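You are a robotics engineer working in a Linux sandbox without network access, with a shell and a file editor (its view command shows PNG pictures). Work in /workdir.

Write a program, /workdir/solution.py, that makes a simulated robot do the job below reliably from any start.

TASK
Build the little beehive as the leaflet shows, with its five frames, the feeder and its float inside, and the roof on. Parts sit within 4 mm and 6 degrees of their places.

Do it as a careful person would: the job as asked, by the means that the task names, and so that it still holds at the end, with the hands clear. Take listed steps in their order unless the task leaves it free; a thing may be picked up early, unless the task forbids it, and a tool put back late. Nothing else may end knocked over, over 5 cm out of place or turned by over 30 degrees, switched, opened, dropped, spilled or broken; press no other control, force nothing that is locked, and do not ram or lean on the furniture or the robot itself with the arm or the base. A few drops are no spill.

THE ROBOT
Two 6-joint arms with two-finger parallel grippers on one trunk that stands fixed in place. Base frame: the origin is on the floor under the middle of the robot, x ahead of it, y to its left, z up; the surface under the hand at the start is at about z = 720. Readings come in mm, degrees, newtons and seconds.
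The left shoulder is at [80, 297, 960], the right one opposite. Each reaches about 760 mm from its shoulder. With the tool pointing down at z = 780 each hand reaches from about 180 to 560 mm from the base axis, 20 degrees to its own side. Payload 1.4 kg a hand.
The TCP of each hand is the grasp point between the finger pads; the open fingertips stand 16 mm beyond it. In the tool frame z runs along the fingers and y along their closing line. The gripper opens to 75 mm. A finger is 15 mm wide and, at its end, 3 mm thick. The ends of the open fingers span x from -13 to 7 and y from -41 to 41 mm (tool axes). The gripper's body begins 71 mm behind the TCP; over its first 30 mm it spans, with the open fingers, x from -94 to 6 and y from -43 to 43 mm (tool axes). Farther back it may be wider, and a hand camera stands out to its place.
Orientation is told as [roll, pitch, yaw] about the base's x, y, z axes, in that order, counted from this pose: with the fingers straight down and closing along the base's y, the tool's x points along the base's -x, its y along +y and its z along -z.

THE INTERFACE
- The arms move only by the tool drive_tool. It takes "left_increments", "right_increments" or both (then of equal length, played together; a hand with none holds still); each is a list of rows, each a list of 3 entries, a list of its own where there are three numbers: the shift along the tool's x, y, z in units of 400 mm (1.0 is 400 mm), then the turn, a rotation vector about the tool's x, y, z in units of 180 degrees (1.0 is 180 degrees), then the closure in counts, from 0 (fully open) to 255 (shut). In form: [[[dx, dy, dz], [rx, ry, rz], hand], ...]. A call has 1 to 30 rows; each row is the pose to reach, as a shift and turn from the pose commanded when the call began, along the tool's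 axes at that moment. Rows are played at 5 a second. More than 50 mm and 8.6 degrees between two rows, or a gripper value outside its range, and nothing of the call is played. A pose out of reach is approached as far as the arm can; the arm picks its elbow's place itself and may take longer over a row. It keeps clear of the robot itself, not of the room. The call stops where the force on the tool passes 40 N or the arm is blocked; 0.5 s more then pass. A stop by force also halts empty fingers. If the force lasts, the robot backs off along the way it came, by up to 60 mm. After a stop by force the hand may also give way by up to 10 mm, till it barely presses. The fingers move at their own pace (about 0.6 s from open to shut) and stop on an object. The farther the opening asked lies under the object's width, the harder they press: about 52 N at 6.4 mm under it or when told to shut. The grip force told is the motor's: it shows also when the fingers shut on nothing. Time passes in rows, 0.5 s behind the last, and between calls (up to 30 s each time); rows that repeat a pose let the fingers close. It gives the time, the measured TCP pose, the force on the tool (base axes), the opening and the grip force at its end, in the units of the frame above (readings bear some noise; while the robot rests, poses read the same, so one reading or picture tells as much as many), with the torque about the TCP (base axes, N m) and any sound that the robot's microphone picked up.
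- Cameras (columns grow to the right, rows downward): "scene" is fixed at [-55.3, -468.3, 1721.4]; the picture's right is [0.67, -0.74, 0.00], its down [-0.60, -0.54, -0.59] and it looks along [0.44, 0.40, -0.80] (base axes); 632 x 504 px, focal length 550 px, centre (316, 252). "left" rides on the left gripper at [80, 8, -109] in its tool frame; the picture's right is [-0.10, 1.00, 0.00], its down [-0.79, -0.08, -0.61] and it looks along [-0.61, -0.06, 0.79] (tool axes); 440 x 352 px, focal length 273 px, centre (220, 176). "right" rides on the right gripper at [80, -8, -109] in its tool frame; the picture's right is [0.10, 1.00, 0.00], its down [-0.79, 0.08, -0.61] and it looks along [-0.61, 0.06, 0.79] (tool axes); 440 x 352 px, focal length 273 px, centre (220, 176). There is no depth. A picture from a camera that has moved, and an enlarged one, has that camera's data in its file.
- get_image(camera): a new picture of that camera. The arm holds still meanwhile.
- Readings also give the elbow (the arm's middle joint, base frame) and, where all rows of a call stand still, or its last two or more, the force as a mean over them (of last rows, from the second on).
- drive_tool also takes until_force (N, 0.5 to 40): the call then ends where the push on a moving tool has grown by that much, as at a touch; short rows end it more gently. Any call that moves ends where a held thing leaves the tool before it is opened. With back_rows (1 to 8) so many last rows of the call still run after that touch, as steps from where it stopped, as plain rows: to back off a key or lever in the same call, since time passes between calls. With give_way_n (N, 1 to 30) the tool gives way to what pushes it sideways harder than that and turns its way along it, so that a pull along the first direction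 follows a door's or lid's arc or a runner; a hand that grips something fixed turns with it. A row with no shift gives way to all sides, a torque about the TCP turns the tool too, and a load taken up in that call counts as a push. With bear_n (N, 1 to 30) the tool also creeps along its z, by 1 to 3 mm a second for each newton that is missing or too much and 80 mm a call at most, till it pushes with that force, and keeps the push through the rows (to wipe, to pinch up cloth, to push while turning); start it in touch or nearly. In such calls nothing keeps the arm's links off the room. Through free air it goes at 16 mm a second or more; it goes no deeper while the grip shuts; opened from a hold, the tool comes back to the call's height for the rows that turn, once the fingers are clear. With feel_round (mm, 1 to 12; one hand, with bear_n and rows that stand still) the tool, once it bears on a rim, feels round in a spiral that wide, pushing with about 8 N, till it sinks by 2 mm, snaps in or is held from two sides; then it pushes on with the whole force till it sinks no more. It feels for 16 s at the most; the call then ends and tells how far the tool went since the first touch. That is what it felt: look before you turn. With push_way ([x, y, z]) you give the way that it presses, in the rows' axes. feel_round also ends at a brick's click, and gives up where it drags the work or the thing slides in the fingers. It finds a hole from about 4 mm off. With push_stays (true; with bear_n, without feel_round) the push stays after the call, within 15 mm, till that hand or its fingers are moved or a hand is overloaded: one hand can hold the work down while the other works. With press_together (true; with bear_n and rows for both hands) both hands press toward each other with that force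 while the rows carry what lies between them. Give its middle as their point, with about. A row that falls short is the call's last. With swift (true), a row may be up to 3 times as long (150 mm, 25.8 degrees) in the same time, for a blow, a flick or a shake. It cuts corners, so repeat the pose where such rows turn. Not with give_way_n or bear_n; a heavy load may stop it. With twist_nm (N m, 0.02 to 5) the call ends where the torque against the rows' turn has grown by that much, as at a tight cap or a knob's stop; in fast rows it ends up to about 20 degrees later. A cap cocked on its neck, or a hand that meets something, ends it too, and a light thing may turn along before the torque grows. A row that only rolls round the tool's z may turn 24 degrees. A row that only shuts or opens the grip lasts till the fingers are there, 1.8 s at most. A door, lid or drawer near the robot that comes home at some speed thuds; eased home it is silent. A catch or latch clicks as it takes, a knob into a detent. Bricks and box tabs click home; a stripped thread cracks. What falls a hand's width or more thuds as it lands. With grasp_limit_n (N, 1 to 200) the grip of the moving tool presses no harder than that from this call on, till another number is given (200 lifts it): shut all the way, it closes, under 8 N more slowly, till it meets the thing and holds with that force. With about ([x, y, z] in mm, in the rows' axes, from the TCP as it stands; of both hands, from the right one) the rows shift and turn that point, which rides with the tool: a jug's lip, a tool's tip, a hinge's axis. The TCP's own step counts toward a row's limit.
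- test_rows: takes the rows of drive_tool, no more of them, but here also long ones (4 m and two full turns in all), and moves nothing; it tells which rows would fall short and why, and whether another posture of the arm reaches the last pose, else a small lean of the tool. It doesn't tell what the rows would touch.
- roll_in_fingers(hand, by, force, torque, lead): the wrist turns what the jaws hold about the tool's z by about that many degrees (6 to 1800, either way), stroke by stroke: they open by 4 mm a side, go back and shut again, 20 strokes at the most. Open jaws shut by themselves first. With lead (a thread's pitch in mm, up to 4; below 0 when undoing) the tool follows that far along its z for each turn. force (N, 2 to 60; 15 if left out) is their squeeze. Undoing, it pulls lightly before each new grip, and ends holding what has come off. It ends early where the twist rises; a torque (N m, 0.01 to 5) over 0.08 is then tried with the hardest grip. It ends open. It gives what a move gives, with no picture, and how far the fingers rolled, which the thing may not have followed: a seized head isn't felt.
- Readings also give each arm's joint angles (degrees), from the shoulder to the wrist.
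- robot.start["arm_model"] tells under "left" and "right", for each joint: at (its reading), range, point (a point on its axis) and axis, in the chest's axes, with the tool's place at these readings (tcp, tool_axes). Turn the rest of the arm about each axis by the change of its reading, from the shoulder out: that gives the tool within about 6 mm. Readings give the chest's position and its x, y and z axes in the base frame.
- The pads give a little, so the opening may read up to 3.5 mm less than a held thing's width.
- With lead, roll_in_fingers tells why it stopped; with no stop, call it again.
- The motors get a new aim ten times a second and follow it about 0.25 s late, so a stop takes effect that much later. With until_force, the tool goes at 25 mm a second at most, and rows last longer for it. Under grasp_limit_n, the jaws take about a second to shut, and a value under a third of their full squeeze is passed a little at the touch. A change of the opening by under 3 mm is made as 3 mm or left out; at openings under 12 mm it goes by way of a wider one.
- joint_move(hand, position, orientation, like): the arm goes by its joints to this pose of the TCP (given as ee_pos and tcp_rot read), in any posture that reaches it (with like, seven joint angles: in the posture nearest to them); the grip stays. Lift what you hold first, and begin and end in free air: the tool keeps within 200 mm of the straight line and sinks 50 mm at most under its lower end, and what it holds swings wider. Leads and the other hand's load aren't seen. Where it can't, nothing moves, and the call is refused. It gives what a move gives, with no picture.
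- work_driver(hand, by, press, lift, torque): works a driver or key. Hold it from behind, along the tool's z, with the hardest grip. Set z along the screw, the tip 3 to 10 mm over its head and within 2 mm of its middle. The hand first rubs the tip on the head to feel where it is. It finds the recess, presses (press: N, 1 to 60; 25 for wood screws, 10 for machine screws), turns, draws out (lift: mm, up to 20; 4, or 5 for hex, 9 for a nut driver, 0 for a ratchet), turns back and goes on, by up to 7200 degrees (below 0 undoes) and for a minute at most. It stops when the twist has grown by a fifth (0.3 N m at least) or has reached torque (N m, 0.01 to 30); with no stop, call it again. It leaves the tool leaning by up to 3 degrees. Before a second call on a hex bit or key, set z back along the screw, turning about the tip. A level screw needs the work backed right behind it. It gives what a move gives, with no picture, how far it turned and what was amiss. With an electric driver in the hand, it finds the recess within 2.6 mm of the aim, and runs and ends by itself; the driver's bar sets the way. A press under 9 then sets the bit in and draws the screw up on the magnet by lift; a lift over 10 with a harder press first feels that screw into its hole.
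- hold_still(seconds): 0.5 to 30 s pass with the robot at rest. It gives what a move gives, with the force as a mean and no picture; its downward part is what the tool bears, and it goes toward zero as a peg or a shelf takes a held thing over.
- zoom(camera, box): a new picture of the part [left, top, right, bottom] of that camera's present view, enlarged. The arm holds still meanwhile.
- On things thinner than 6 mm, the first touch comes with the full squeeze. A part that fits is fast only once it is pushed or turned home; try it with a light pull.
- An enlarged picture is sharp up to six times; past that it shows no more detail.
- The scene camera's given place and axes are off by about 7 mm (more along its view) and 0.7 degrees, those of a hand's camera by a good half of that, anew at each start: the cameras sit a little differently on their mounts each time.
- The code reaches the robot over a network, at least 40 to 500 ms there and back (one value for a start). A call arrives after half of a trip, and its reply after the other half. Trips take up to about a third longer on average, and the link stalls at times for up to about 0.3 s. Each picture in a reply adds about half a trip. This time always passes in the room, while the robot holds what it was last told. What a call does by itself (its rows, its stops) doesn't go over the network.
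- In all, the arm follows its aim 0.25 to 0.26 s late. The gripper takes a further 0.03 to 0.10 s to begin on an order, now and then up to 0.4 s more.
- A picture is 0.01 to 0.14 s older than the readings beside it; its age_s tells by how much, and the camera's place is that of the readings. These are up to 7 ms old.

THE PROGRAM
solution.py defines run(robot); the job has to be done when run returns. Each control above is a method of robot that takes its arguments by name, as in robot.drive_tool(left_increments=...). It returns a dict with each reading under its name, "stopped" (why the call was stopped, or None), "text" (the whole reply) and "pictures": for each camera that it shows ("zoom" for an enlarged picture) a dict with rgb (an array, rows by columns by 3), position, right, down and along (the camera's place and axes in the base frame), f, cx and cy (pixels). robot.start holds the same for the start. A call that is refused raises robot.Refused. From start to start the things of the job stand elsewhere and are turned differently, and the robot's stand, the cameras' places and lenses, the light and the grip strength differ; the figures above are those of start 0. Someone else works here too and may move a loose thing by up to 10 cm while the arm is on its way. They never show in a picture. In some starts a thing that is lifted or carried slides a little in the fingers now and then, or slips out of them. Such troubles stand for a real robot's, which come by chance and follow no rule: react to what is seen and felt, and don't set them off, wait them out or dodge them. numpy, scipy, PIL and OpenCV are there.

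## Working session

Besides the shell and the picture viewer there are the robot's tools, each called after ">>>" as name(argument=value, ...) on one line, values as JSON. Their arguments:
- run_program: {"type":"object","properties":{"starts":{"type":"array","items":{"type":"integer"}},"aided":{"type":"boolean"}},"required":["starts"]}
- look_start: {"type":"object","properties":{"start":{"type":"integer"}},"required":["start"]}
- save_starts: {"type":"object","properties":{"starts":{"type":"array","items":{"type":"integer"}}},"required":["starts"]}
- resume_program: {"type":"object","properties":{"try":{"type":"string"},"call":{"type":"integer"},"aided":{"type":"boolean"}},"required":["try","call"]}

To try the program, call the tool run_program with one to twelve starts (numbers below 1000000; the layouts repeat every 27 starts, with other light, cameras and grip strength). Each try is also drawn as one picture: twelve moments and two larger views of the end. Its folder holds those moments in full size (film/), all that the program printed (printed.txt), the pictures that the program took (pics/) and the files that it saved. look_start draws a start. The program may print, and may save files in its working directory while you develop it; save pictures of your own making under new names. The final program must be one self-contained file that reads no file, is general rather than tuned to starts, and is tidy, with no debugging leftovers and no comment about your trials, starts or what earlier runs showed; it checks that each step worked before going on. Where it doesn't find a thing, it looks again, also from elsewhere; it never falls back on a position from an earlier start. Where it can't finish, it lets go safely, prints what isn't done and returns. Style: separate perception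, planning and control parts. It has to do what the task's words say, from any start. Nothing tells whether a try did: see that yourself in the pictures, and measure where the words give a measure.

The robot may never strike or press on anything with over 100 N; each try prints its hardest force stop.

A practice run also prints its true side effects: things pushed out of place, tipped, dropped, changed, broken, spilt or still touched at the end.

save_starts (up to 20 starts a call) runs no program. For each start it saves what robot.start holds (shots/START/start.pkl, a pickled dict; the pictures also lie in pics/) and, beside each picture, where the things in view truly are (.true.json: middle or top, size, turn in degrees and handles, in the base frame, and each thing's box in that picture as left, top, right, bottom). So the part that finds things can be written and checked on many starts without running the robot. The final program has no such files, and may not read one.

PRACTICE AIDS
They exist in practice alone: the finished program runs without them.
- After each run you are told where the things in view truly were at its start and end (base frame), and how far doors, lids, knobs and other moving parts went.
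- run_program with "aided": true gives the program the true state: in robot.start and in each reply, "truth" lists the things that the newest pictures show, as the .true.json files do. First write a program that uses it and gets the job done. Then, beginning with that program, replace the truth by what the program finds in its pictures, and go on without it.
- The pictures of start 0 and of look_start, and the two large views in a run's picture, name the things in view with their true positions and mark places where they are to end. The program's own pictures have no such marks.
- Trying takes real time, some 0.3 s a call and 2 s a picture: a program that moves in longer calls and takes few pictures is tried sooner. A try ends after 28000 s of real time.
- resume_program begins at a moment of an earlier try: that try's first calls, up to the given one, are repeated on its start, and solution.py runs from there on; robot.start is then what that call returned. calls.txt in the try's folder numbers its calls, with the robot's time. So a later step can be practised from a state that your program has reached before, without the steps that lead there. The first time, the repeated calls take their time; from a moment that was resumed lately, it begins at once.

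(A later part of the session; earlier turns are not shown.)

View /workdir/runs/068_start1049/film.png

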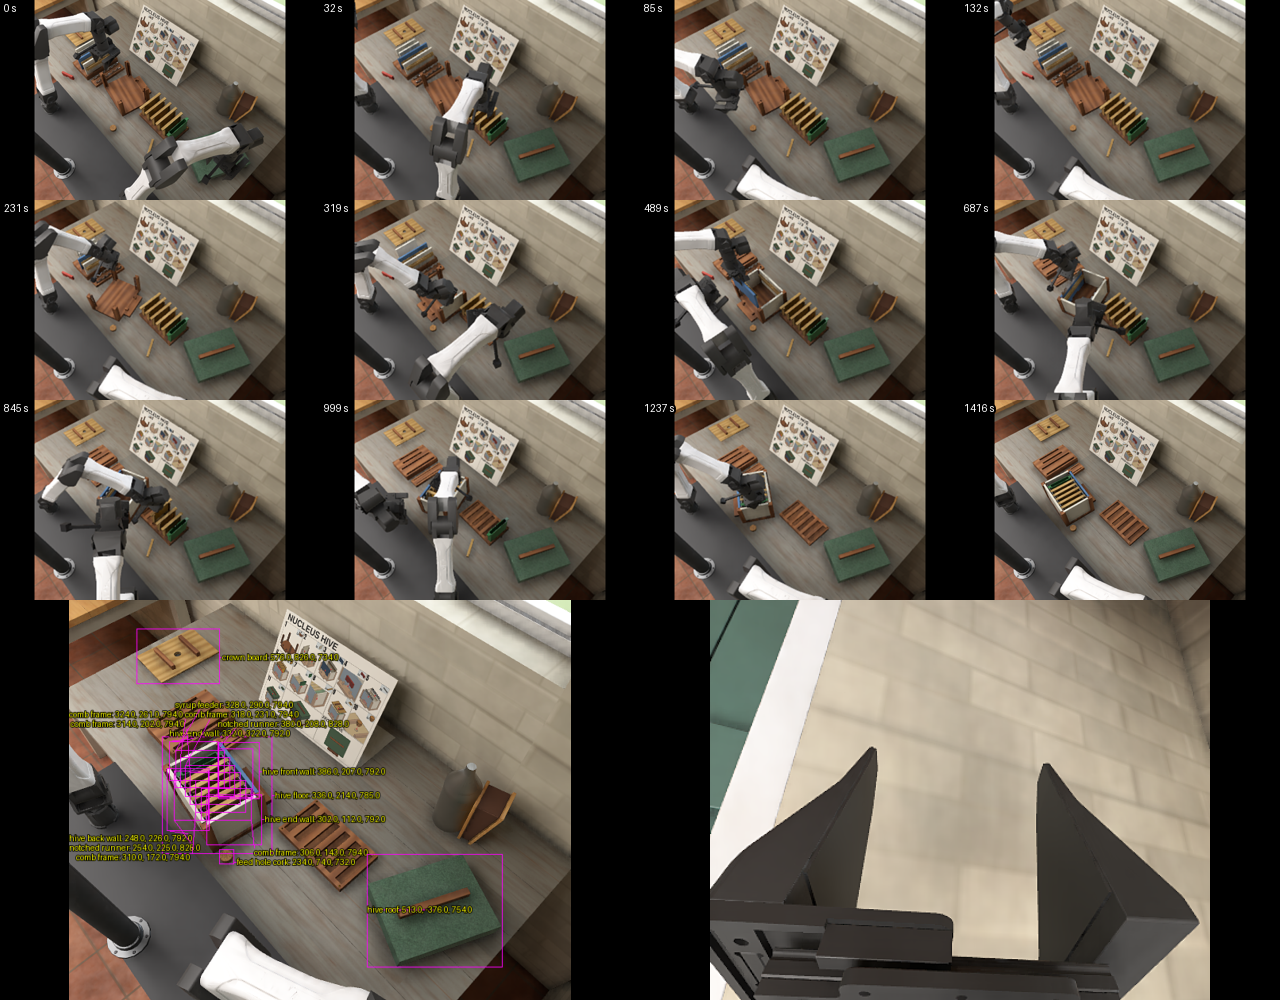

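```bash
cd /workdir; cat src/mc_build.py
```

```text
from mb_handle import *

# ======================================================================================
# Control 4: the job
# ======================================================================================


class Builder:
    def __init__(self, robot):
        self.belief = Belief(robot.start)
        self.eyes = Eyes(robot, self.belief)
        self.hands = {side: Hand(robot, self.belief, side) for side in SIDES}
        self.scout = Scout(self.belief, self.eyes, self.hands)
        self.handler = Handler(self.belief, self.eyes, self.scout)
        self.things, self.floor = self.belief.things, self.belief.things["floor"]
        self.placed = {}  # for each part in the hive: its place, the way round that it was set in
        self.homes = {}  # for each part taken from the bench: where it stood
        self.failed = []  # the transfers that came to nothing in this step
        self.shunned = {step.name: [] for step in STEPS}

    # ---- setting a part in

    def target(self, step, pose):
        """Where a pose of the plan (hive axes) truly lies, given how the guides of this step sit in the hive."""
        if not step.guides:
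            return self.floor.pose @ pose
        plans = np.array([self.placed[name] for name in step.guides])
        actual = [inv(self.floor.pose) @ self.things[name].pose @ inv(plan) for name, plan in zip(step.guides, plans)]
        if len(actual) == 1:
            guided = actual[0] @ pose
        else:
            lugs = np.array([[pose[0, 3], plan[1, 3], pose[2, 3]] for plan in plans])
            back, front = (moved(T, lug) - lug for T, lug in zip(actual, lugs))
            skew = np.arctan2(front[0] - back[0], lugs[0, 1] - lugs[1, 1]) / DEG
            guided = shift(*(back + front) * (0.5, 0, 0.5)) @ pose @ turn("z", skew)
        return self.floor.pose @ shift(*np.clip((pose - guided)[:2, 3], -step.leeway, step.leeway)) @ guided

    def offset(self, step):
        """How far (mm, degrees) a part is from its place."""
        thing = self.things[step.name]
        if step.name not in self.placed or thing.lost or self.floor not in thing.line:
            return np.inf, np.inf
        place, middle = self.floor.pose @ self.placed[step.name], shift(*thing.shape.middle)
        if step.name == "cork":
            return gap(place @ middle, thing.pose @ middle)[0], np.arccos(min(thing.pose[2, 2], 1)) / DEG
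        distance, angle = gap(place @ middle, thing.pose @ middle)
        return distance, angle - 4 * (KIND[step.name] == "runner")  # a runner that leans is righted before the frames go in

    def unsettle(self, share):
        """The parts in the hive may have shifted by this share of their play, and the long walls with all that hangs between them."""
        parts = [self.things[name] for name in self.placed if self.floor in self.things[name].line]
        for part in parts:
            self.belief.loosen(part, share * spread(*PLAY[KIND[part.name]]))
        sliding = [part for part in parts if KIND[part.name] in ("back wall", "front wall", "frame", "feeder")]
        self.belief.loosen_alike(sliding, share * self.floor.pose[:3, 0])

    def plan(self, step):
        thing = self.things[step.name]
        spins = step.spins
        if self.floor in thing.line:
            spins = np.array([min(spins, key=lambda spin: gap(self.floor.pose @ step.entry @ spin, thing.pose)[1])])
        plan = plan_transfer(self.belief, thing, step.grips, self.floor.pose @ step.entry @ spins, np.zeros(len(spins)), step.stroke, self.failed)
        return plan, plan and spins[plan.target]

    def take(self, thing, plan, stage=None):
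        """Has the other hand make way, and takes a thing as planned."""
        keep_off = room_for(plan.side, plan.way[::max(1, len(plan.way) // 8)] + plan.way[-1:], thing, plan.held)
        self.handler.clear_for(plan.side, keep_off, stage)
        if thing.parent is None and not thing.fallen:
            self.homes[thing] = thing.pose
        self.failed.append(plan)
        try:
            self.handler.take(self.hands[plan.side], thing, plan)
        except Missed:
            self.look_again(self.hands[plan.side], thing)
            raise
        thing.fallen = False
        if stage is not None and self.handler.watcher is None:
            self.handler.clear_for(plan.side, keep_off, stage)

    def right_block(self, hand):
        """Pushes the top of the leaning block toward the wall with the shut fingertips, so that it drops home."""
        tips = inv(self.floor.pose) @ hand.pose @ shift(0, 0, 16)

        def at(y, z):
            return self.floor.pose @ shift(-tips[0, 3], y - tips[1, 3], z - tips[2, 3]) @ tips @ shift(0, 0, -16)

        hand.grip(0)
        hand.move((at(-115, 62), hand.SLOW))
        hand.learn(0.7)
        hand.move((at(-115, 60), hand.SLOW), (at(-113, 42), hand.SLOW), (at(-99, 42), hand.CREEP), (at(-108, 44), hand.CREEP),
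                  (at(-112, 85), hand.SLOW), jolt=0.1)

    def lean(self, step, cameras, in_doubt):
        """How far (degrees) pictures show a runner leaning away from its wall; mostly not at all, or as far as its slot lets it."""
        runner = self.things[step.name]
        upright = inv(runner.parent.pose) @ self.target(step, self.placed[step.name])
        upright[0, 3] = runner.local[0, 3]
        leaning = upright @ turn("x", 5.5 * np.sign(step.place[1, 3] * self.placed[step.name][1, 1]))
        guesses = [(runner.parent, pose, spread(*PLAY["runner"])) for pose in (upright, leaning)[::-1 if in_doubt else 1]]
        self.eyes.choose([self.eyes.take(camera, surrounds(runner, 35)) for camera in cameras], runner, guesses)
        log("lean", step.name, "%.1f" % gap(upright, runner.local)[1])
        return gap(upright, runner.local)[1]

    def right_runner(self, step, laden):
        """Pushes a leaning runner upright with the shut fingertips; under frames it may lean a little."""
        runner, cameras = self.things[step.name], (*SIDES, "scene")
        for attempt in range(3):
            if self.lean(step, cameras, in_doubt=attempt == 0) < (4.4 if laden else 2.8):
                return
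            options = [(cost - ease(slack), side, grip) for side, *free in grasps_at_hand(self.belief, runner, BESIDE_RUNNER)
                       for grip, slack, cost in zip(*free)]
            if not options:
                return
            _, side, grip = min(options)
            hand, tool, cameras = self.hands[side], BESIDE_RUNNER.held[grip], (side, "scene")
            self.handler.clear_for(side, ())
            self.handler.reach(hand, runner, tool, BESIDE_RUNNER)
            pushed = self.target(step, self.placed[step.name]) @ shift(0, -np.sign(tool[1, 3]) * RUNNER_GAP, 0) @ tool
            hand.move((pushed, (1.5, 1.5)), (pushed, hand.CREEP), (lifted(runner.pose @ tool, 3), hand.CREEP), (lifted(pushed, HOVER), hand.SLOW))

    def creep(self, step):
        """How far a step's guides have crept from their places (hive axes)."""
        crept = [(inv(self.floor.pose) @ self.things[name].pose - self.placed[name])[:3, 3] for name in step.guides]
        return step.loose * np.sum(crept, axis=0) / max(len(crept), 1)

    def centre_guides(self, hand, step, berth):
        """Draws a step's guides back to their places by the held part that sits in them."""
        way = -self.creep(step) / np.linalg.norm(self.creep(step))
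        for _ in range(4):
            raised = lifted(berth.entry(), 2.5) @ inv(hand.load.local)
            hand.move((shift(*self.floor.pose[:3, :3] @ (way - self.creep(step))) @ raised, hand.CREEP), jolt=0.1)
            hand.learn(0.7)
            self.unsettle(0.7)
            self.handler.look(hand, berth, 0.1)
            log("crept", self.creep(step), tw(inv(self.floor.pose @ step.place) @ hand.load.pose))
            if way @ self.creep(step) > -0.7:
                break
        self.handler.align(hand, berth, 1, 1.2)
        self.handler.seat(hand, berth)

    def check_place(self, hand, step, released):
        """Looks whether a part has come to rest in its seat, or where it was let go (hive axes)."""
        thing, play = self.things[step.name], spread(*PLAY[KIND[step.name]])
        parent = self.things[step.guides[0]] if len(step.guides) == 1 and step.name != "roof" else self.floor
        seat = self.target(step, self.placed[step.name])
        seat = seat @ step_within(twist_of(inv(seat) @ self.floor.pose @ released), play)
        self.eyes.loosen(self.floor, 0.1)
        self.unsettle(0.4)
        self.handler.refind(hand, thing, [(parent, inv(parent.pose) @ seat, play), (self.floor, released, spread(2, 3))], step.name == "float")
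        log("placed", tw(inv(self.floor.pose @ self.placed[step.name]) @ thing.pose))

    def install(self, step):
        thing = self.things[step.name]
        plan, spin = self.plan(step)
        if plan is None:
            self.shunned[step.name].append(self.floor.pose)
            raise NoWay(f"no way to bring the {step.name} to its place")
        self.unsettle(0.4)
        log("plan", step.name, plan.side, plan.grip)
        hand = self.hands[plan.side]
        berth = Berth(self.floor, lambda: self.target(step, step.entry) @ spin, step.stroke, step.rims, step.entry is step.place)
        moments = [lifted(berth.entry(), rim) for rim, _ in step.rims[:1]] + [berth.entry()]
        self.take(thing, plan, Stage(self.belief, plan.side, thing, plan.held, moments, step.grips.width))
        self.handler.set_down(hand, berth)
        if np.abs(self.creep(step)).max() > 1.4:
            self.centre_guides(hand, step, berth)
        if KIND[step.name] == "runner":
            self.handler.let_go(hand, self.floor, 11, shift(*-4.5 * np.sign(step.place[1, 3]) * self.floor.pose[:3, 1]))
        else:
            self.handler.let_go(hand, self.floor, 5 if step.name in ("entrance block", "float") else 10)
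        self.placed[step.name], released = step.place @ spin, thing.local
        if step.name != "entrance block":
            return self.check_place(hand, step, released)
        for _ in range(3):
            self.right_block(hand)
            self.check_place(hand, step, released)
            if not 4 < self.offset(step)[1] < 35:
                return

    # ---- making room

    def is_easy(self, step, slack=6):
        plan = self.plan(step)[0]
        return plan is not None and self.belief.arms[plan.side].slack(np.array(plan.way[-2:])).min() > slack

    def would_be_easy(self, step, spot, site):
        """Whether a step would be easy with its part lying near this spot and the hive at this site."""
        thing, results = self.things[step.name], []
        before = thing.local, self.floor.local
        for error in (-4, 4):
            thing.local, self.floor.local = spot @ shift(0, error), site
            results.append(all(results) and self.is_easy(step))
        thing.local, self.floor.local = before
        return all(results)

    def set_aside(self, step, path):
        """Takes a part out of the hive's path, if possible to a spot from which its step will be easy."""
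        thing = self.things[step.name]
        spots, costs, handy = spots_aside(self.belief, step, path)
        suits = functools.cache(lambda k: handy[k] and self.would_be_easy(step, spots[k], path[-1]))
        for grips in rough_grips(self.belief, thing):
            transfer = functools.partial(plan_transfer, self.belief, thing, grips, spots, costs, HOVER, self.failed)
            plan = transfer(suits) or transfer()
            if plan is not None:
                break
        else:
            self.shunned[step.name].append(self.floor.pose)
            raise NoWay(f"no way to set the {step.name} aside")
        log("aside", step.name, plan.side, plan.grip, spots[plan.target][:2, 3])
        self.take(thing, plan)
        self.handler.set_on_bench(self.hands[plan.side], spots[plan.target], grips.opening - grips.width)
        self.failed.pop()

    def slide(self, step, path):
        """Slides the hive along a path to a step's site, with a new grip wherever the arm's reach ends."""
        while len(path) > 1:
            plan = plan_slide(self.belief, path)
            if plan is None:
                self.shunned[step.name].append(path[-1])
                raise NoWay("no way to slide the hive")
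            side, handle, grips, grasp, reach = plan
            hand = self.hands[side]
            self.handler.clear_for(side, ())
            self.handler.grasp(hand, handle, inv(handle.pose) @ self.floor.pose @ grasp, grips)
            grasp = inv(self.floor.pose) @ hand.pose
            through = hand.drag([T @ grasp for a, b in itertools.pairwise(path[:reach]) for T in between(a, b, 10, 5.5)])
            self.handler.stand(self.floor, hand.pose @ inv(grasp), 0.6)
            self.unsettle(1.0)
            hand.grip(grips.opening)
            hand.rise(HOVER)
            self.handler.sight(hand, self.floor)
            log("slid", handle.name, tw(inv(path[reach - 1]) @ self.floor.pose))
            if not through:
                raise Jammed("the hive has caught on something")
            path = path[reach - 1:]

    def prepare(self, steps):
        """Moves the hive and small parts as needed for the first of these steps and those after it."""
        if steps[0].name in LIDS and self.things[steps[0].name].fallen:  # it may lean on the hive, which has to stay
            if self.is_easy(steps[0], 0):
                return
            self.set_aside(steps[0], self.floor.pose[None])
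        if steps[0].name in (STEPS[0].name, "crown board") or not self.is_easy(steps[0]):
            path, aside = Sites(self.belief, self.shunned).choose(steps)
            log("site", len(path), np.r_[path[-1][:2, 3], yaw_of(path[-1])], [a.name for a in aside])
            for step in steps:
                if self.things[step.name] in aside:
                    self.set_aside(step, path)
            self.slide(steps[0], path)
            for slack in (6, 0):  # one hand may have to pass the part on to the other
                if steps[0].name in ROUGH_GRIPS and not self.is_easy(steps[0], slack):
                    self.set_aside(steps[0], self.floor.pose[None])

    # ---- when something goes wrong

    def look_again(self, hand, thing):
        """Doubts the place of a part that the fingers have missed."""
        hand.rise(HOVER)
        hand.learn(1.0)
        if self.floor in thing.line:
            self.check_place(hand, STEP[thing.name], inv(self.floor.pose) @ thing.pose)
        else:
            self.belief.lose(thing, fallen=thing.name in SMALL)

    def stand_up(self, thing):
        """Turns a part that has toppled back upright, a quarter turn at a time at the most."""
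        for _ in range(7):
            if not isinstance(thing.shape, Toppled):
                return
            found = plan_turn(self.belief, thing, self.failed)
            if found is None:
                break
            plan, shape, T, spot = found
            log("turn", thing.name, plan.side, plan.grip, shape.bounds[1].round(), tw(spot))
            self.take(thing, plan)
            self.belief.reframe(thing, shape, T)
            self.homes[thing], thing.fallen = spot, True
            self.handler.set_on_bench(self.hands[plan.side], spot, 22)
            self.failed.pop()
            self.scout.confirm(thing, plan.side)
            if thing.lost:
                self.scout.locate([thing])
        raise NoWay(f"no way to stand the {thing.name} up")

    def put_back(self, hand):
        """Returns the load to where it lay on the bench, or to its rack, by way of the other hand if need be."""
        thing = hand.load
        if thing.name in LOOSE:
            return self.handler.set_on_bench(hand, self.homes[thing], 14)
        slot = Slot(self.belief, thing)
        for _ in range(4):
            grasp = inv(thing.local)
            seat = slot.seat_for(hand.side, grasp, hand.opening)
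            if seat is not None:
                break
            giver, hand = hand, self.hands[other_side(hand.side)]
            self.handler.hand_over(giver, hand, slot)
        else:
            raise NoWay(f"no way to put the {thing.name} back")
        berth = Berth(slot.rack, lambda: slot.rack.pose @ seat, slot.stroke, [(slot.depth, 1)])
        moments = [berth.above(slot.depth), berth.entry()]
        way = between(hand.pose, lifted(moments[0] @ grasp, 100), 60, 30) + [pose @ grasp for pose in moments]
        self.handler.clear_for(hand.side, room_for(hand.side, way, thing, grasp), Stage(self.belief, hand.side, thing, grasp, moments, hand.opening))
        self.handler.set_down(hand, berth)
        self.handler.let_go(hand, slot.rack, 10)
        self.belief.loosen(thing, self.belief.IN_RACK)

    def trace(self, thing):
        """Searches for a large part that has fallen, and notes if it has come to rest in its place or in its slot."""
        step = STEP[thing.name]
        seats = [(self.floor, place) for place in step.place @ step.spins]
        if thing.name in SLOTS:
            slot = Slot(self.belief, thing)
            seats += [(slot.rack, seat) for seat in slot.seats]
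        self.scout.trace(thing, [parent.pose @ seat for parent, seat in seats])
        for parent, seat in seats:
            if (np.array(gap(parent.pose @ seat, thing.pose)) < (4, 4)).all():
                if parent is self.floor:
                    self.placed[thing.name] = seat
                return self.belief.attach(thing, parent)

    def rescue(self, thing):
        """Brings a part that has fallen back to its rack."""
        plan = plan_rescue(Slot(self.belief, thing), self.failed)
        if plan is None:
            raise Lost(f"no way to take up the {thing.name} as it lies")
        log("NOTE rescue", thing.name, plan.side, plan.grips.width, plan.grips.opening, tw(plan.held))
        hand = self.hands[plan.side]
        self.handler.clear_for(plan.side, ())
        self.failed.append(plan)
        try:
            self.handler.hold(hand, thing, plan)
        except Missed:
            hand.move((plan.grips.back(hand.pose, HOVER), hand.SLOW))
            self.belief.lose(thing)
            raise
        hand.move((lifted(hand.pose, 10), hand.CREEP), jolt=0.1)
        hand.rise(HOVER)
        self.eyes.explain(self.handler.pictures(hand, thing), [thing])
        log("in hand", hand.opening, tw(inv(plan.held) @ inv(thing.local)))
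        for other in self.belief.in_racks():
            if other.local[2, 2] < np.cos(2 * DEG):  # it rights itself, now that it is free
                self.belief.put(other, other.parent, SLOTS[other.name][1], spread(0.7, (2, 0.1, 0.1)))
        self.put_back(hand)

    def find_dropped(self, hand):
        """Looks for the load that has slipped out: in its place or caught above it, back in its rack, or on the bench below."""
        thing, hand.load = hand.load, None
        step = STEP[thing.name]
        self.belief.attach(thing, None)
        hand.rise(20)
        spin = min(step.spins, key=lambda spin: gap(self.floor.pose @ step.place @ spin, thing.pose)[1])
        away = np.linalg.norm((thing.pose - self.floor.pose @ step.place)[:2, 3])
        guesses = []
        if away < 130:
            self.placed[step.name] = step.place @ spin
            stops = [step.place] + [lifted(step.entry, rim) for rim, _ in step.rims or [(3, 0)]]
            guesses += [(self.floor, stop @ spin, spread(3, 3)) for stop in stops]
        if thing.name in SMALL:
            if not guesses or isinstance(thing.shape, Toppled):
                return self.belief.lose(thing, fallen=True)
            self.belief.put(thing, *guesses[0])
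            return self.handler.refind(hand, thing, guesses, dark=thing.name == "float" and away < 8)
        if thing.name in SLOTS:
            rack = self.things[SLOTS[thing.name][0]]
            seat = min(Slot(self.belief, thing).seats, key=lambda seat: gap(rack.pose @ seat, thing.pose)[1])
            guesses += [(rack, seat @ shift(0, 0, abs(tilt)) @ turn("y", tilt), spread(3, 3)) for tilt in (0, 6, -6)]
        else:
            guesses += [(None, on_table(*thing.pose[:2, 3], yaw_of(thing.pose)), self.eyes.NUDGE + spread((0, 0, 2), (2, 2, 0)))]
        before = self.belief.snapshot()
        self.belief.put(thing, *guesses[0])
        if not self.eyes.choose(self.handler.pictures(hand, thing, thorough=True), thing, guesses, 0.68)[0]:
            self.belief.restore(before)
            self.belief.lose(thing)
        thing.fallen = thing.name in LIDS and thing.parent is None
        log("NOTE refound", thing.name, thing.lost, thing.parent and thing.parent.name, tw(thing.local))

    def recover(self):
        """Leaves both hands empty and clear, and every part found and upright."""
        for hand in self.hands.values():
            if hand.load is None and hand.pose[2, 3] < TABLE + POST_TOP + 20:
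                if hand.closure == 255 and hand.opening > 2:
                    hand.grip(hand.opening + 10)
                hand.rise(HOVER)
                hand.learn(1.0)
            if hand.load is not None and not hand.has_dropped:
                with contextlib.suppress(Dropped):
                    self.put_back(hand)
            if hand.load is not None:
                self.find_dropped(hand)
        for lid in map(self.things.get, LIDS):
            if lid.lost and lid.fallen:
                with contextlib.suppress(Lost):
                    self.trace(lid)
        missing = [self.things[name] for name in LOOSE if self.things[name].lost]
        if missing:
            self.scout.locate(missing)
        for thing in map(self.things.get, SLOTS):
            if thing.lost:
                self.trace(thing)
            if thing.parent is None:
                self.rescue(thing)
        for name in SMALL:
            self.stand_up(self.things[name])

    # ---- the steps in their order

    def do(self, step):
        """Sets a part in, again and again if need be, till it is seen to sit in its place."""
        self.failed, troubled = [], False
        for attempt in range(9):
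            try:
                if troubled or self.things[step.name].lost:
                    self.recover()
                troubled, (distance, angle) = False, self.offset(step)
                if distance < (step.within if attempt < 3 else 3.8) and angle < 4.8:
                    return
                if attempt == 8 or (distance < 6 and self.plan(step)[0] is None):
                    break
                if self.floor not in self.things[step.name].line:
                    self.prepare([later for later in STEPS[STEPS.index(step):] if self.floor not in self.things[later.name].line])
                if KIND[step.name] == "frame":
                    for name in step.guides:
                        self.right_runner(STEP[name], laden="frame 1" in self.placed)
                self.install(step)
                self.failed.clear()
            except Lost:
                raise
            except Trouble as trouble:
                print(trouble)
                if isinstance(trouble, (Moved, Dropped, Blocked)):
                    del self.failed[-1:]
                self.scout.elbow_room += 20 * isinstance(trouble, Blocked)
                troubled = True
        distance, angle = self.offset(step)
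        if distance > 6 or angle > 9:
            raise Trouble(f"the {step.name} isn't in its place")
        print(f"the {step.name} stays {distance:.1f} mm and {angle:.1f} degrees from its place")

    def build(self):
        self.scout.survey()
        for step in ORDER:
            self.do(step)

    def leave(self):
        """Leaves both hands empty and clear of the work, as far as that can be done."""
        for side, hand in self.hands.items():
            try:
                if hand.load is not None:
                    self.handler.lay_down(hand)
                hand.rise(HOVER)
                self.scout.park(side)
            except Trouble as trouble:
                print(trouble)


def run(robot):
    builder = Builder(robot)
    try:
        builder.build()
        print("the hive is built; mm from their places:", ", ".join(f"{step.name}: {builder.offset(step)[0]:.1f}" for step in STEPS))
    except (Trouble, robot.Refused, np.linalg.LinAlgError) as trouble:
        print(f"giving up, {trouble}; not done:", ", ".join(step.name for step in STEPS if builder.offset(step)[0] > 4))
    builder.leave()
```

```bash
cd /workdir; cat src/m7_steps.py; cat src/m8_site.py
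```

```text
from m6_plan import *

# ======================================================================================
# Planning 2: the leaflet's steps, and which hand takes a part how
# ======================================================================================


class Grips:
    """Ways to hold a thing, as tool poses in its axes, each with a cost in degrees of slack.

    With a skew the open hand comes in rolled and turned by that much, and the thing yields as the fingers shut.
    With slant the hand comes and leaves along its fingers, else from straight above.
    A spot marks the middle of the fingertips; with shallow, their lowest corner. Room is what the open hand must leave around it.
    """

    def __init__(self, width, opening, spots, offsets=(0,), yaws=(0, 180), leans=(-20, -10, 0, 8, 16, 24, 32, 40),
                 rolls=(0,), turns=(0,), slant=False, shallow=False, room=1.2):
        self.width, self.opening, self.shut, self.slant, self.room = width, opening, width - 1.4, slant, room
        self.held, self.open, self.costs = [], [], []
        for spot, offset, yaw, lean, roll, twist in itertools.product(spots, offsets, yaws, leans, rolls, turns):
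            place = spot @ shift(offset, 0, shallow * 6.5 * abs(np.sin(lean * DEG))) @ turn("z", yaw)
            tool = turn("y", -lean) @ DOWN @ shift(0, 0, -16)
            self.held.append(place @ tool)
            self.open.append(place @ turn("z", twist) @ turn("x", roll) @ tool)
            self.costs.append(0.06 * abs(offset) + 0.05 * abs(lean) + 0.4 * abs(roll) + 0.2 * abs(twist))
        self.held, self.open, self.costs = np.array(self.held), np.array(self.open), np.array(self.costs)

    def back(self, tool, distance):
        return tool @ shift(0, 0, -distance) if self.slant else lifted(tool, distance)


class Step:
    """A part, its place in the hive's axes, and its way in.

    The part comes down from stroke above its entry, where it is let go. Rims are the heights above the entry
    at which it meets a narrow opening, each with how exactly it must stand there; guides are the parts that make up
    that opening, and leeway (along the hive's x and y) is how much of their offset the part can make up for.
    Loose marks the hive's axes along which the guides can creep. A part that ends farther from its place than within is set in again.
    """

    def __init__(self, name, grips, place, stroke, rims, guides=(), leeway=(0, 0), entry=None, spins=(0, 180), within=3.3, loose=(0, 0, 0)):
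        self.name, self.grips, self.place, self.stroke, self.rims = name, grips, place, stroke, rims
        self.guides, self.leeway, self.loose = guides, np.array(leeway), np.array(loose)
        self.entry, self.spins, self.within = place if entry is None else entry, turn("z", spins), within

    def fitting(self):
        """For each spin and grip: whether the hand has room in the hive as built so far."""
        built = [(SHAPES["floor"], np.eye(4))] + [(SHAPES[KIND[step.name]], step.place) for step in STEPS[:STEPS.index(self)]]
        hand = hand_points(self.grips.shut)
        return np.array([[clearance(moved(self.entry @ spin @ tool, hand), built, 2) > -0.8 for tool in self.grips.held] for spin in self.spins])


def leaflet():
    across, back = turn("z", 90), turn("z", 180)
    end_wall = Grips(10, 28, [shift(0, 0, 95)], (0, -20, 20))
    long_wall = Grips(10, 28, [shift(0, 0, 96)], (0, -25, 25, -50, 50))
    steps = [Step(f"end wall {k + 1}", end_wall, shift(x, 0, FLOOR_TOP) @ across, 125, [(WALL_HEIGHT, 1)])
             for k, x in enumerate((END_WALL_X, -END_WALL_X))]
    steps += [Step("back wall", long_wall, shift(0, LONG_WALL_Y, FLOOR_TOP), 125, [(WALL_HEIGHT, 1)], spins=[0], within=2.0),
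              Step("front wall", long_wall, shift(0, -LONG_WALL_Y, FLOOR_TOP) @ back, 125, [(WALL_HEIGHT, 1)], spins=[0], within=2.0)]
    # There is no room for a finger between block and wall, so the block goes in leaning and rights itself.
    steps += [Step("entrance block", Grips(12, 32, [shift(0, 0, 21)], (0, -15, 15), leans=range(-32, 33, 8)), shift(0, -88.4, FLOOR_TOP),
                   25, [(6, 0.6)], entry=shift(0, -87.2, 26.8) @ turn("x", 26))]
    # A finger has hardly room between runner and wall, so the runner is let go just above its seat.
    runner, drop = Grips(3.8, 20, [shift(0, 0, 24)], (0, -30, 30), leans=(-16, -8, 0, 8, 16, 24, 32)), 2.5
    for k, (wall, y) in enumerate((("back wall", LONG_WALL_Y - SLOT_Y), ("front wall", SLOT_Y - LONG_WALL_Y))):
        place = shift(0, y, FLOOR_TOP + SLOT_BOTTOM)
        steps += [Step(f"runner {k + 1}", runner, place, 45, [(LEDGE_TOP - SLOT_BOTTOM - drop, 1)], [wall], (0.3, 0), lifted(place, drop))]
    hung = FLOOR_TOP + SLOT_BOTTOM + NOTCH_BOTTOM - LUG_BOTTOM
    hanging = {"stroke": 114, "rims": [(FLOOR_TOP + LEDGE_TOP - hung, 2), (10, 1)],
               "guides": ["runner 1", "runner 2"], "leeway": (0.3, 0), "loose": (1, 0, 0)}
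    frame = Grips(14, 26, [shift(0, 0, 83)], (0, -15, 15))
    steps += [Step(f"frame {k + 1}", frame, shift(30 * k - 75, 0, hung) @ across, **hanging) for k in range(5)]
    steps += [Step("feeder", Grips(22, 34, [shift(0, 0, 80)], (0, -15, 15)), shift(75, 0, hung) @ across, **hanging)]
    # The fingers don't fit into the feeder, so the float is let go with its foot just inside the mouth.
    stick = Grips(12, 32, [shift(0, 0, 6.5)], (0, -20, 20), leans=range(-32, 33, 8), shallow=True)
    steps += [Step("float", stick, shift(75, 0, hung + 4.6) @ across, 28, [], ["feeder"], (0.5, 2), shift(75, 0, hung + 90.6) @ across)]
    battens = [shift(x, 0, 16) @ across for x in (-50, 50)]
    steps += [Step("crown board", Grips(13.6, 34, battens, (0, -20, 20, -40, 40)), shift(0, 0, POST_TOP - 5), 20, [(5, 1)], within=2.2),
              Step("cork", Grips(34, 50, [shift(0, 0, 15.5)], yaws=range(0, 360, 30), leans=range(-24, 33, 8)), shift(0, 0, POST_TOP - 4.2),
                   40, [(10, 1)], ["crown board"], spins=range(0, 360, 90), within=2.8, loose=(1, 1, 0)),
              Step("roof", Grips(18, 38, [shift(0, 0, 54)]), shift(0, 0, 112.5), 52, [(23, 1.5)], ["crown board"])]
    return steps


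STEPS = leaflet()
STEP = {step.name: step for step in STEPS}
ORDER = STEPS[:-3] + STEPS[7:]  # what hangs in the hive is checked again before the crown board covers it
HOVER, LEAST_SLACK = 40.0, 2.0
SWAY = 45.0  # the hand needs room this far along a leaning part's axis, at the same height, to push the part upright

# Where the shut fingertips stand beside a runner's teeth, and the gap that they leave to them.
BESIDE_RUNNER, RUNNER_GAP = Grips(0, 0, [shift(0, y, 24) for y in (-10, 10)], (0, -30, 30, -60, 60), leans=range(-16, 33, 8)), 4.0


def tight_grips(z, offsets):
    """Grips for a thin part that stands close to something: the fingers open little, and at the last their backs graze it."""
    return [Grips(12, 20, [shift(0, 0, z)], offsets, leans=range(-30, 41, 10), rolls=(0, -6, 6, -12, 12, -18, 18),
                  slant=True, shallow=True, room=room) for room in (1.5, 0, -1.5)]


# Leans, turns and slant of the hand for a lid that lies level, and for one that leans on something.
LID_APPROACHES = ((0, 20, 35), (0, -15, 15), False), (range(-30, 46, 15), [0], True)

# Grips that need only bring a part to a better spot on the bench, the roomiest first.
ROUGH_GRIPS = {
    "entrance block": [Grips(12, 38, [shift(0, 0, 16)], (0, -28, 28), leans=range(-30, 31, 15),
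                             rolls=(0, -12, 12, -24, 24), turns=(0, -25, 25), slant=True), *tight_grips(22, (0, -14, 14, -28, 28))],
    "float": [Grips(12, 34, [shift(0, 0, 6.5)], (0, -20, 20, -38, 38), leans=range(-30, 31, 15),
                    rolls=(0, -10, 10, -18, 18), turns=(0, -25, 25), slant=True), *tight_grips(5, (0, -20, 20, -38, 38))],
    "cork": [Grips(34, 48, [shift(0, 0, 14)], yaws=range(0, 360, 15), leans=range(-32, 41, 8), rolls=(0, -10, 10), slant=True)],
    "crown board": [Grips(13.6, 30, [shift(x, 0, z) @ turn("z", 90) for x in (-50, 50) for z in (17, 21)], (0, -45, 45), leans=leans,
                          rolls=(0, -13, 13, -26, 26), turns=turns, slant=slant) for leans, turns, slant in LID_APPROACHES],
    "roof": [Grips(18, 38, [shift(0, 0, z) for z in (55, 59)], leans=leans, rolls=(0, -10, 10, -20, 20), turns=turns, slant=slant)
             for leans, turns, slant in LID_APPROACHES],
}


def turning_grips(width, x, z, roll, yaws=(0, 180), turns=(0, -25, 25)):
    """Grips near the edge of a toppled part that stays on top; the hand leans one way to take it, the other way to set it down."""
    return Grips(width, width + 22, [shift(x, 0, z)], yaws=yaws, leans=range(-55, 56, 5), rolls=(0, -roll, roll), turns=turns,
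                 slant=True, shallow=True)


TURNING_GRIPS = {
    SHAPES["cork leaning"]: turning_grips(34, 0, 12.5, 12),
    SHAPES["cork on its side"]: turning_grips(34, 3.5, 11, 12),
    SHAPES["cork upside down"]: turning_grips(24, 0, 15, 8, range(0, 360, 30), [0]),
    SHAPES["entrance block on end"]: turning_grips(12, 2, 58, 12),
    SHAPES["entrance block upside down"]: turning_grips(12, 22, 13, 20),
    SHAPES["entrance block on its side"]: turning_grips(30, 24, 4.5, 6),
}


def slack_over(arm, tools, rise):
    """The slack that an arm has both at these tool poses and so far above them."""
    return np.minimum(arm.slack(tools), arm.slack(lifted(tools, rise)))


def slack_at(arm, entries, grasps, stroke, up=UP):
    """The slack that an arm has both at a part's entry and at the start of its stroke, which runs along this axis of the part."""
    return np.minimum(arm.slack(entries @ grasps), arm.slack(entries @ shift(*stroke * up) @ grasps))


def ease(slack):
    """How easy a move is; slack beyond a dozen degrees adds little."""
    return np.minimum(slack, 12 + 0.2 * (slack - 12))


def grasps_at_hand(belief, thing, grips, gone=()):
    """For each hand that reaches the thing as it lies: which of the grips it can take, their slack and their cost."""
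    for side, arm in belief.arms.items():
        tools = thing.pose @ grips.open
        slack = np.minimum(arm.slack(tools), arm.slack(grips.back(tools, HOVER)))
        cramped = thing.parent is not None and arm.slack(lifted(tools, thing.shape.bounds[1, 2] + 15)) < LEAST_SLACK
        space = Space(belief, side, grips.opening, ignore=gone).alone()
        ranked = [k for k in np.argsort(grips.costs - ease(slack)) if slack[k] > LEAST_SLACK]
        clear = (k for k in ranked if all(space.room(grips.back(tools[k], distance), 3) > grips.room for distance in (0, HOVER, HOVER / 2)))
        free = list(itertools.islice(clear, 200))
        if free:
            yield side, np.array(free), slack[free], (grips.costs + 2.0 * cramped)[free]


def rough_grips(belief, thing, gone=()):
    """Those sets of a part's rough grips of which a hand can take any."""
    return (grips for grips in ROUGH_GRIPS[thing.name] if any(grasps_at_hand(belief, thing, grips, gone)))


class Transfer:
    """A hand, its grip of a part, how it steps aside in lifting, which target it goes to, and the tool's way there."""

    def __init__(self, side, grips, grip, sidestep=np.eye(4), target=0, way=()):
        self.side, self.grips, self.grip, self.sidestep, self.target, self.way = side, grips, grip, sidestep, target, way
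        self.open, self.held = grips.open[grip], grips.held[grip]


def repeats(failed, side, tool):
    """The cost of a grip for being like those of the failed transfers."""
    return sum(6.0 * (plan.side == side and gap(plan.open, tool)[1] < 13) for plan in failed)


def sidestep_for(belief, thing):
    """The least shift that takes a part, raised a little, out from under the platform."""
    skin = moved(lifted(thing.pose, 10), SKIN[thing.shape])
    others = [(other.shape, other.pose) for other in belief.known() if other is not thing]
    for far, bearing in itertools.product((0, 20, 40, 60, 85), (0, 45, -45, 90, -90)):
        offset = far * np.array([np.cos(bearing * DEG), np.sin(bearing * DEG), 0])
        if clearance(skin + offset + [0, 0, 90], TRUNK, 12) > 10 and (not far or clearance(skin + offset, others, 8) > 6):
            return shift(*offset)
    return np.eye(4)


def way_off(tool):
    """How the opened fingers are drawn off a part."""
    back = tool @ shift(0, 0, -10)
    return back, lifted(back, HOVER - 10)


def has_room(belief, side, thing, grips, goal, sway):
    """Whether the hand fits where it lets a part go, if only just in the hive, and can leave."""
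    tight = Space(belief, side, grips.shut, ignore=belief.family(thing)).alone()
    wide = Space(belief, side, grips.opening, ignore=belief.family(thing) + belief.family(belief.things["floor"])).alone()
    return all(tight.room(tool, 3) > -1.3 and all(wide.room(T, 6) > 4 for T in (lifted(tool, 5), *way_off(tool)))
               for tool in [goal] + [shift(*sway) @ goal] * bool(np.abs(sway).max() > 5))


def plan_transfer(belief, thing, grips, targets, target_costs, stroke, failed, suits=lambda target: True, up=UP):
    """The easiest way to bring a thing down onto one of these poses (base frame) that suits, unlike the failed ways; or None."""
    options = []
    for side, free, slack, costs in grasps_at_hand(belief, thing, grips):
        costs = costs + [repeats(failed, side, tool) for tool in grips.open[free]]
        both = np.minimum(slack, slack_at(belief.arms[side], targets[:, None], grips.held[free], stroke, up))
        merit = np.where(both > LEAST_SLACK, ease(both) - costs - target_costs[:, None], -np.inf)
        options += [(merit[target, k], side, free[k], target) for target in range(len(targets))
                    for k in np.argsort(-merit[target])[:max(3, 200 // len(targets))] if merit[target, k] > -np.inf]
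    sidestep = sidestep_for(belief, thing)
    for _, side, grip, target in sorted(options, key=lambda option: -option[0])[:500]:
        start, goal = thing.pose @ grips.open[grip], targets[target] @ grips.held[grip]
        raised, hover = sidestep @ grips.back(start, HOVER), targets[target] @ shift(*stroke * up) @ grips.held[grip]
        sway = SWAY * targets[target, :2, :3] @ up
        if belief.arms[side].slack(raised) > 0 and has_room(belief, side, thing, grips, goal, sway) and suits(target):
            way = Space(belief, side, grips.width, thing, grips.held[grip]).alone().route(raised, hover)
            if way is not None:
                return Transfer(side, grips, grip, sidestep, target, [start, raised] + way + [goal])
    return None
from m7_steps import *

# ======================================================================================
# Planning 3: where the hive should stand. No one site suits both arms for every step,
# so the hive is slid on the bench when the steps to come are easier elsewhere.
# ======================================================================================

OUTLINE = np.array([T[:2, 3] for a, b in itertools.pairwise(
    [(-117, 87), (117, 87), (117, -87), (70, -87), (70, -125), (-70, -125), (-70, -87), (-117, -87), (-117, 87)])
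    for T in between(shift(*a), shift(*b), 10, 1)])
HAND_CORNERS = np.array([(x, y, z) for x, half, z in ((-94, 44, -62), (9, 44, -62), (-94, 44, -105), (9, 44, -105),
                                                       (-150, 36, -130), (-150, 36, -200), (102, 24, -103))
                         for y in (-half, half)], float)


def ground_distance(points, thing):
    """Distance on the table from points to a thing's outline, below zero inside."""
    T, (low, high) = thing.pose, thing.shape.bounds[:, :2]
    local = (points - T[:2, 3]) @ T[:2, :2]
    x, y = np.moveaxis(np.maximum(low - local, local - high), -1, 0)
    return np.hypot(np.maximum(x, 0), np.maximum(y, 0)) + np.minimum(np.maximum(x, y), 0)


def bench_limits(belief):
    """Least and greatest x at which something may stand."""
    x = belief.things["runner rack"].pose[0, 3]
    return max(PLATFORM_FRONT + 10, x + BENCH_FRONT), x + BACKDROP.low[0, 0]


def room_to_ends(belief, outlines):
    """How far outlines stay from the bench's nearer end."""
    y = outlines[..., 1] - belief.things["runner rack"].pose[1, 3]
    return np.minimum(y - BENCH_ENDS[0], BENCH_ENDS[1] - y).min(-1)


def bystanders(belief, but):
    return [thing for thing in belief.known() if thing.parent is None and thing is not but and thing.shape is not PLATFORM]


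class Sites:
    """A grid of poses to which the hive could be slid; the first is where it stands.

    Shunned gives, for each part, the sites at which no way was found for it.
    """

    MARGIN, MOVE_COST, LATER_MOVE_COST, ASIDE_COST = 6.0, 0.7, 2.5, 0.8

    def __init__(self, belief, shunned):
        self.belief, self.shunned = belief, shunned
        floor = belief.things["floor"]
        near, far = bench_limits(belief)
        x, y = floor.pose[:2, 3]
        xs = np.arange(min(np.ceil((near + 60 - x) / 15), 0), max((far - 80 - x) / 15, 0) + 0.1)
        cells = np.array(sorted(itertools.product(xs, range(-32, 33), range(36)), key=any), int)
        poses = on_table(x + 15 * cells[:, 0], y + 10 * cells[:, 1], yaw_of(floor.pose) + 10 * cells[:, 2])
        large = [thing for thing in bystanders(belief, floor) if thing.name not in SMALL]
        roomy = np.min([ground_distance(poses[:, :2, 3], thing) for thing in large], axis=0) > 80
        cells, poses = cells[roomy], poses[roomy]
        outlines = OUTLINE @ poses[:, :2, :2].transpose(0, 2, 1) + poses[:, None, :2, 3]
        rooms = [ground_distance(outlines, thing).min(1) for thing in large]
        rooms += [outlines[..., 0].min(1) - max(PLATFORM_FRONT + 10, near - 30), far - outlines[..., 0].max(1), room_to_ends(belief, outlines)]
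        free = np.all([room >= min(self.MARGIN, room[0]) for room in rooms], axis=0)
        self.cells, self.poses, self.room = cells[free], poses[free], np.min(rooms, axis=0)[free]
        self.small = {thing: ground_distance(outlines[free], thing).min(1) for thing in bystanders(belief, floor) if thing.name in SMALL}

    def _ways(self, staying):
        """Cost of the way to each site past these small things, and each site's forerunner on it."""
        index = {cell: k for k, cell in enumerate(map(tuple, self.cells))
                 if all(self.small[thing][k] >= min(10, self.small[thing][0]) for thing in staying)}
        moves = [move for move in itertools.product((-1, 0, 1), repeat=3) if move > (0, 0, 0)]
        links = [(k, index[cell], np.linalg.norm([15 * dx, 10 * dy, 20 * da])) for (x, y, a), k in index.items()
                 for dx, dy, da in moves for cell in [(x + dx, y + dy, (a + da) % 36)] if cell in index]
        a, b, length = np.array(links + [(0, 0, 0)]).T
        a, b = a.astype(int), b.astype(int)
        tightness = 1 + (np.maximum(22 - np.min([self.room] + [self.small[thing] for thing in staying], axis=0), 0) / 10) ** 2
        graph = sparse.coo_matrix((length * (tightness[a] + tightness[b]) / 2000, (a, b)), (len(self.cells),) * 2)
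        return csgraph.dijkstra(graph, directed=False, indices=0, return_predecessors=True)

    def _leaves_room(self, thing, grips, chosen):
        """For each site and each of the chosen grips: whether the hand gets at the thing past the hive."""
        hand, room = hand_points(grips.opening)[::7], np.ones((len(self.poses), len(chosen)), bool)
        for k, tool in enumerate(thing.pose @ grips.open[chosen]):
            points = np.r_[moved(tool, hand), moved(grips.back(tool, HOVER), hand)]
            points = points[points[:, 2] < TABLE + POST_TOP + (35 if thing.name in ("cork", "roof") else 12), :2]
            near = np.linalg.norm(self.poses[:, :2, 3] - tool[:2, 3], axis=1) < 310
            local = np.abs((points - self.poses[near, None, :2, 3]) @ self.poses[near, :2, :2])
            room[near, k] = ((local[..., 0] > 125) | (local[..., 1] > 95)).all(1)
        return room

    def _ease_of_placing(self, step, side, chosen):
        """For each site and each of the chosen grips: the slack at the part's entry, with the best spin."""
        obstacles = surroundings(self.belief) + TRUNK[:1]
        if step.name == "entrance block":
            obstacles += [(thing.shape, thing.pose) for thing in self.belief.known() if thing.line[-1].name == "frame rack"]
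        best = np.full((len(self.poses), len(chosen)), -np.inf)
        for spin, fitting in zip(step.spins, step.fitting):
            entries, grasps = (self.poses @ step.entry @ spin)[:, None], step.grips.held[chosen]
            slack = np.where(fitting[chosen], slack_at(self.belief.arms[side], entries, grasps, step.stroke), -np.inf)
            site, grip = np.nonzero(slack > np.maximum(best, 0))
            goals = entries[site, 0] @ grasps[grip]
            corners = HAND_CORNERS @ goals[:, :3, :3].transpose(0, 2, 1) + goals[:, None, :3, 3]
            corners[..., :2] += SWAY * entries[site, :, :2, 2]
            for shape, T in obstacles:
                local = moved(inv(T), corners)
                near = np.nonzero(((local > shape.bounds[0] - 12) & (local < shape.bounds[1] + 12)).all(2).any(1))[0]
                hit = near[((local[near, :, None] > shape.low - 12) & (local[near, :, None] < shape.high + 12)).all(3).any((1, 2))]
                slack[site[hit], grip[hit]] = -np.inf
            best = np.maximum(best, slack)
        return best

    def _strains(self, step, gone):
        """How awkward a step is at each site (0 if easy, about 1 if just possible): as its part lies, and if it is set aside now."""
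        belief, thing, grips = self.belief, self.belief.things[step.name], step.grips
        direct, aside, fetchable = np.zeros((3, len(self.poses)))
        for side, free, slack, costs in grasps_at_hand(belief, thing, grips, gone):
            kept = np.argsort(costs - ease(slack))[:50]
            eases = ease(np.minimum(slack[kept], self._ease_of_placing(step, side, free[kept]))) - 0.5 * costs[kept]
            direct = np.maximum(direct, np.where(self._leaves_room(thing, grips, free[kept]), eases, 0).max(1))
        if thing.name in SMALL or (thing.name in ROUGH_GRIPS and direct.max() < 3):
            rough = next(rough_grips(belief, thing, gone), grips)
            for side, free, _, _ in grasps_at_hand(belief, thing, rough, gone):
                plain = np.argsort(grips.costs)[:36]
                aside = np.maximum(aside, (ease(self._ease_of_placing(step, side, plain)) - 0.5 * grips.costs[plain]).max(1))
                fetchable += self._leaves_room(thing, rough, free[::1 + len(free) // 60]).any(1)
        wanted = min(10.0, max(direct.max(), aside.max()))
        direct, aside = (np.where(best > min(3.0, 0.7 * wanted), (np.maximum(wanted - best, 0) / 7) ** 2, 50.0) for best in (direct, aside))
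        shunned = np.zeros(len(self.poses), bool)
        for k, site in enumerate(self.shunned[step.name]):
            shunned |= np.linalg.norm((self.poses - site)[:, :2] @ [[90, 0], [0, 0], [0, 0], [0, 1]], axis=(1, 2)) < 30 + 15 * k
        at_hand = thing in self.small and not shunned[0] and any(rough_grips(belief, thing))
        return np.minimum(direct, aside + self.ASIDE_COST + 50 * (fetchable == 0)) + 50 * shunned, aside + 50 * (not at_hand)

    def choose(self, steps):
        """The poses along which to slide the hive before these steps, and the small things to set aside first."""
        things = [self.belief.things[step.name] for step in steps]
        hive = self.belief.family(self.belief.things["floor"])
        strains = [self._strains(step, hive + things[:k]) for k, step in enumerate(steps)]
        plans = []
        for aside in itertools.chain(*(itertools.combinations(self.small, count) for count in range(len(self.small) + 1))):
            cost, forerunner = self._ways([thing for thing in self.small if thing not in aside])
            later = np.zeros(len(self.poses))
            for thing, strain in zip(things[::-1], strains[::-1]):
                here = strain[thing in aside] + later
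                later = np.minimum(here, (here + 0.5 * cost).min() + self.LATER_MOVE_COST * (4 if thing.name in ("cork", "roof") else 1))
            cost = cost + here + self.MOVE_COST * (cost > 0) + self.ASIDE_COST * len(aside)
            plans.append((cost.min(), cost.argmin(), forerunner, aside))
        _, site, forerunner, aside = min(plans, key=lambda plan: plan[0])
        path = [site]
        while path[0]:
            path.insert(0, forerunner[path[0]])
        return self.poses[path], aside


def plan_slide(belief, path):
    """The hand, the part that it grips, its grips and the grasp (hive axes) that go farthest along the path, and how far."""
    floor = belief.things["floor"]
    family = belief.family(floor)
    posts = [shift(x * END_WALL_X, y * LONG_WALL_Y, POST_TOP - 26) for x in (-1, 1) for y in (-1, 1)]
    handles = [(floor, Grips(21.6, 44, posts, yaws=range(0, 360, 90), leans=(-10, 0, 10, 20, 30)))]
    handles += [(thing, Grips(10, 22, [shift(0, 0, 99)], (0, -30, 30))) for thing in family if "wall" in thing.name]
    handles += [(thing, STEP[thing.name].grips) for thing in family if thing.name == "crown board"]
    options = []
    for (thing, grips), (side, arm) in itertools.product(handles, belief.arms.items()):
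        grasps = inv(floor.pose) @ thing.pose @ grips.held
        slack = np.minimum.accumulate(slack_over(arm, path[:, None] @ grasps, HOVER))
        for grasp, cost, left in zip(grasps, grips.costs, slack.T):
            reach = int((left > 4).sum())
            if reach > 1:
                cost += 12 * (thing.name in ("back wall", "front wall", "crown board"))  # these would shift in their seats
                options.append((3 * reach + ease(left[reach - 1]) - cost, side, thing, grips, grasp, reach))
    for _, side, thing, grips, grasp, reach in sorted(options, key=lambda option: -option[0]):
        if Space(belief, side, grips.opening).alone().room(floor.pose @ grasp, 3) > 1.5:
            space = Space(belief, side, grips.opening, ignore=family).alone()
            if all(space.room(T @ grasp, 12) > 10 for T in path[1:reach]):
                return side, thing, grips, grasp, reach
    return None


def free_spots(belief, thing, path, yaws):
    """Poses on the bench for a part, clear of the hive's path, and for each the merit of its room and its nearness."""
    near, far = bench_limits(belief)
    x, y, yaw = (g.ravel() for g in np.meshgrid(np.arange(near + 40, far, 25), np.arange(-800, 801, 25), yaws))
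    poses = on_table(x, y, yaw + yaw_of(thing.pose))
    outline = SKIN[thing.shape][::7, :2] @ poses[:, :2, :2].transpose(0, 2, 1) + poses[:, None, :2, 3]
    others = [other for other in bystanders(belief, thing) if other.name != "floor"]
    room = np.min([ground_distance(outline, other).min(1) for other in others] + [room_to_ends(belief, outline)], axis=0)
    off_path = np.linalg.norm(poses[:, None, :2, 3] - path[:, :2, 3], axis=2) - np.linalg.norm(OUTLINE, axis=1).max() - thing.shape.bounds[1, 0]
    free = (room > 20) & (off_path.min(1) > 15) & (outline[..., 0].min(1) > near + 20) & (outline[..., 0].max(1) < far + 60)
    way = np.linalg.norm(poses[:, :2, 3] - thing.pose[:2, 3], axis=1)
    merit = (np.minimum(room, 120) + np.minimum(off_path[:, -1], 110) + np.minimum(far - x, 140)) / 150 + np.minimum(x, 290) / 100
    return poses[free], (merit - way / 700 - 0.3 * (way < 40))[free]


def spots_aside(belief, step, path):
    """Free poses on the bench for a step's part, the best first, their costs, and whether one arm reaches both spot and place."""
    grips, (poses, roomy) = step.grips, free_spots(belief, belief.things[step.name], path, np.arange(0, 180, 45))
    merit, handy = np.zeros(len(poses)), np.zeros(len(poses), bool)
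    for arm in belief.arms.values():
        placing = np.where(step.fitting, slack_at(arm, (path[-1] @ step.entry @ step.spins)[:, None], grips.held, step.stroke), 0).max(0)
        picking = slack_over(arm, poses[:, None] @ grips.held, HOVER)
        merit = np.maximum(merit, ease(np.minimum(picking, np.maximum(placing, 3))).max(1) / 12 + 0.5 * (picking > 8).mean(1))
        handy |= (np.minimum(picking, placing) > 6).any(1)
    costs = -25 * (roomy + merit + 0.6 * handy)
    best = np.argsort(costs)[:600]
    return poses[best], costs[best], handy[best]


def plan_turn(belief, thing, failed):
    """A transfer that tips a toppled part back to its former shape, or else lays it where that can be done; or None.

    With it come the shape that the part then has, that shape's pose in the part's present axes, and its pose on the bench.
    """
    shape, T, grips, lying = thing.shape.former, thing.shape.axes, TURNING_GRIPS[thing.shape], thing.local
    spots, merits = free_spots(belief, thing, belief.things["floor"].pose[None], np.arange(0, 360, 30))
    halfway = np.unique(grips.held[np.abs(grips.held[:, 0, 2] + np.sqrt(0.5 - T[2, 2] / 2)) < 0.05], axis=0)
    taking, setting = (np.max([slack_at(arm, poses[:, None], halfway, HOVER, up).max(1) for arm in belief.arms.values()], axis=0)
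                       for poses, up in ((spots, UP), (spots @ inv(T), T[:3, 2])))
    best = np.argsort(-merits - ease(setting) / 12)[:1200]

    def turn_from(local):
        thing.local = local
        plan = plan_transfer(belief, thing, grips, spots[best] @ inv(T), -8 * merits[best], HOVER, failed, up=T[:3, 2])
        thing.local = lying
        return plan

    plan = turn_from(lying)
    if plan is not None:
        return plan, shape, T, spots[best[plan.target]]
    handy = np.argsort(-merits - ease(taking) / 8)[:600]
    suits = functools.cache(lambda k: turn_from(spots[handy[k]]) is not None)
    plan = plan_transfer(belief, thing, grips, spots[handy], -8 * merits[handy] - ease(taking[handy]), HOVER, failed, suits)
    return plan and (plan, thing.shape, np.eye(4), spots[handy[plan.target]])
```

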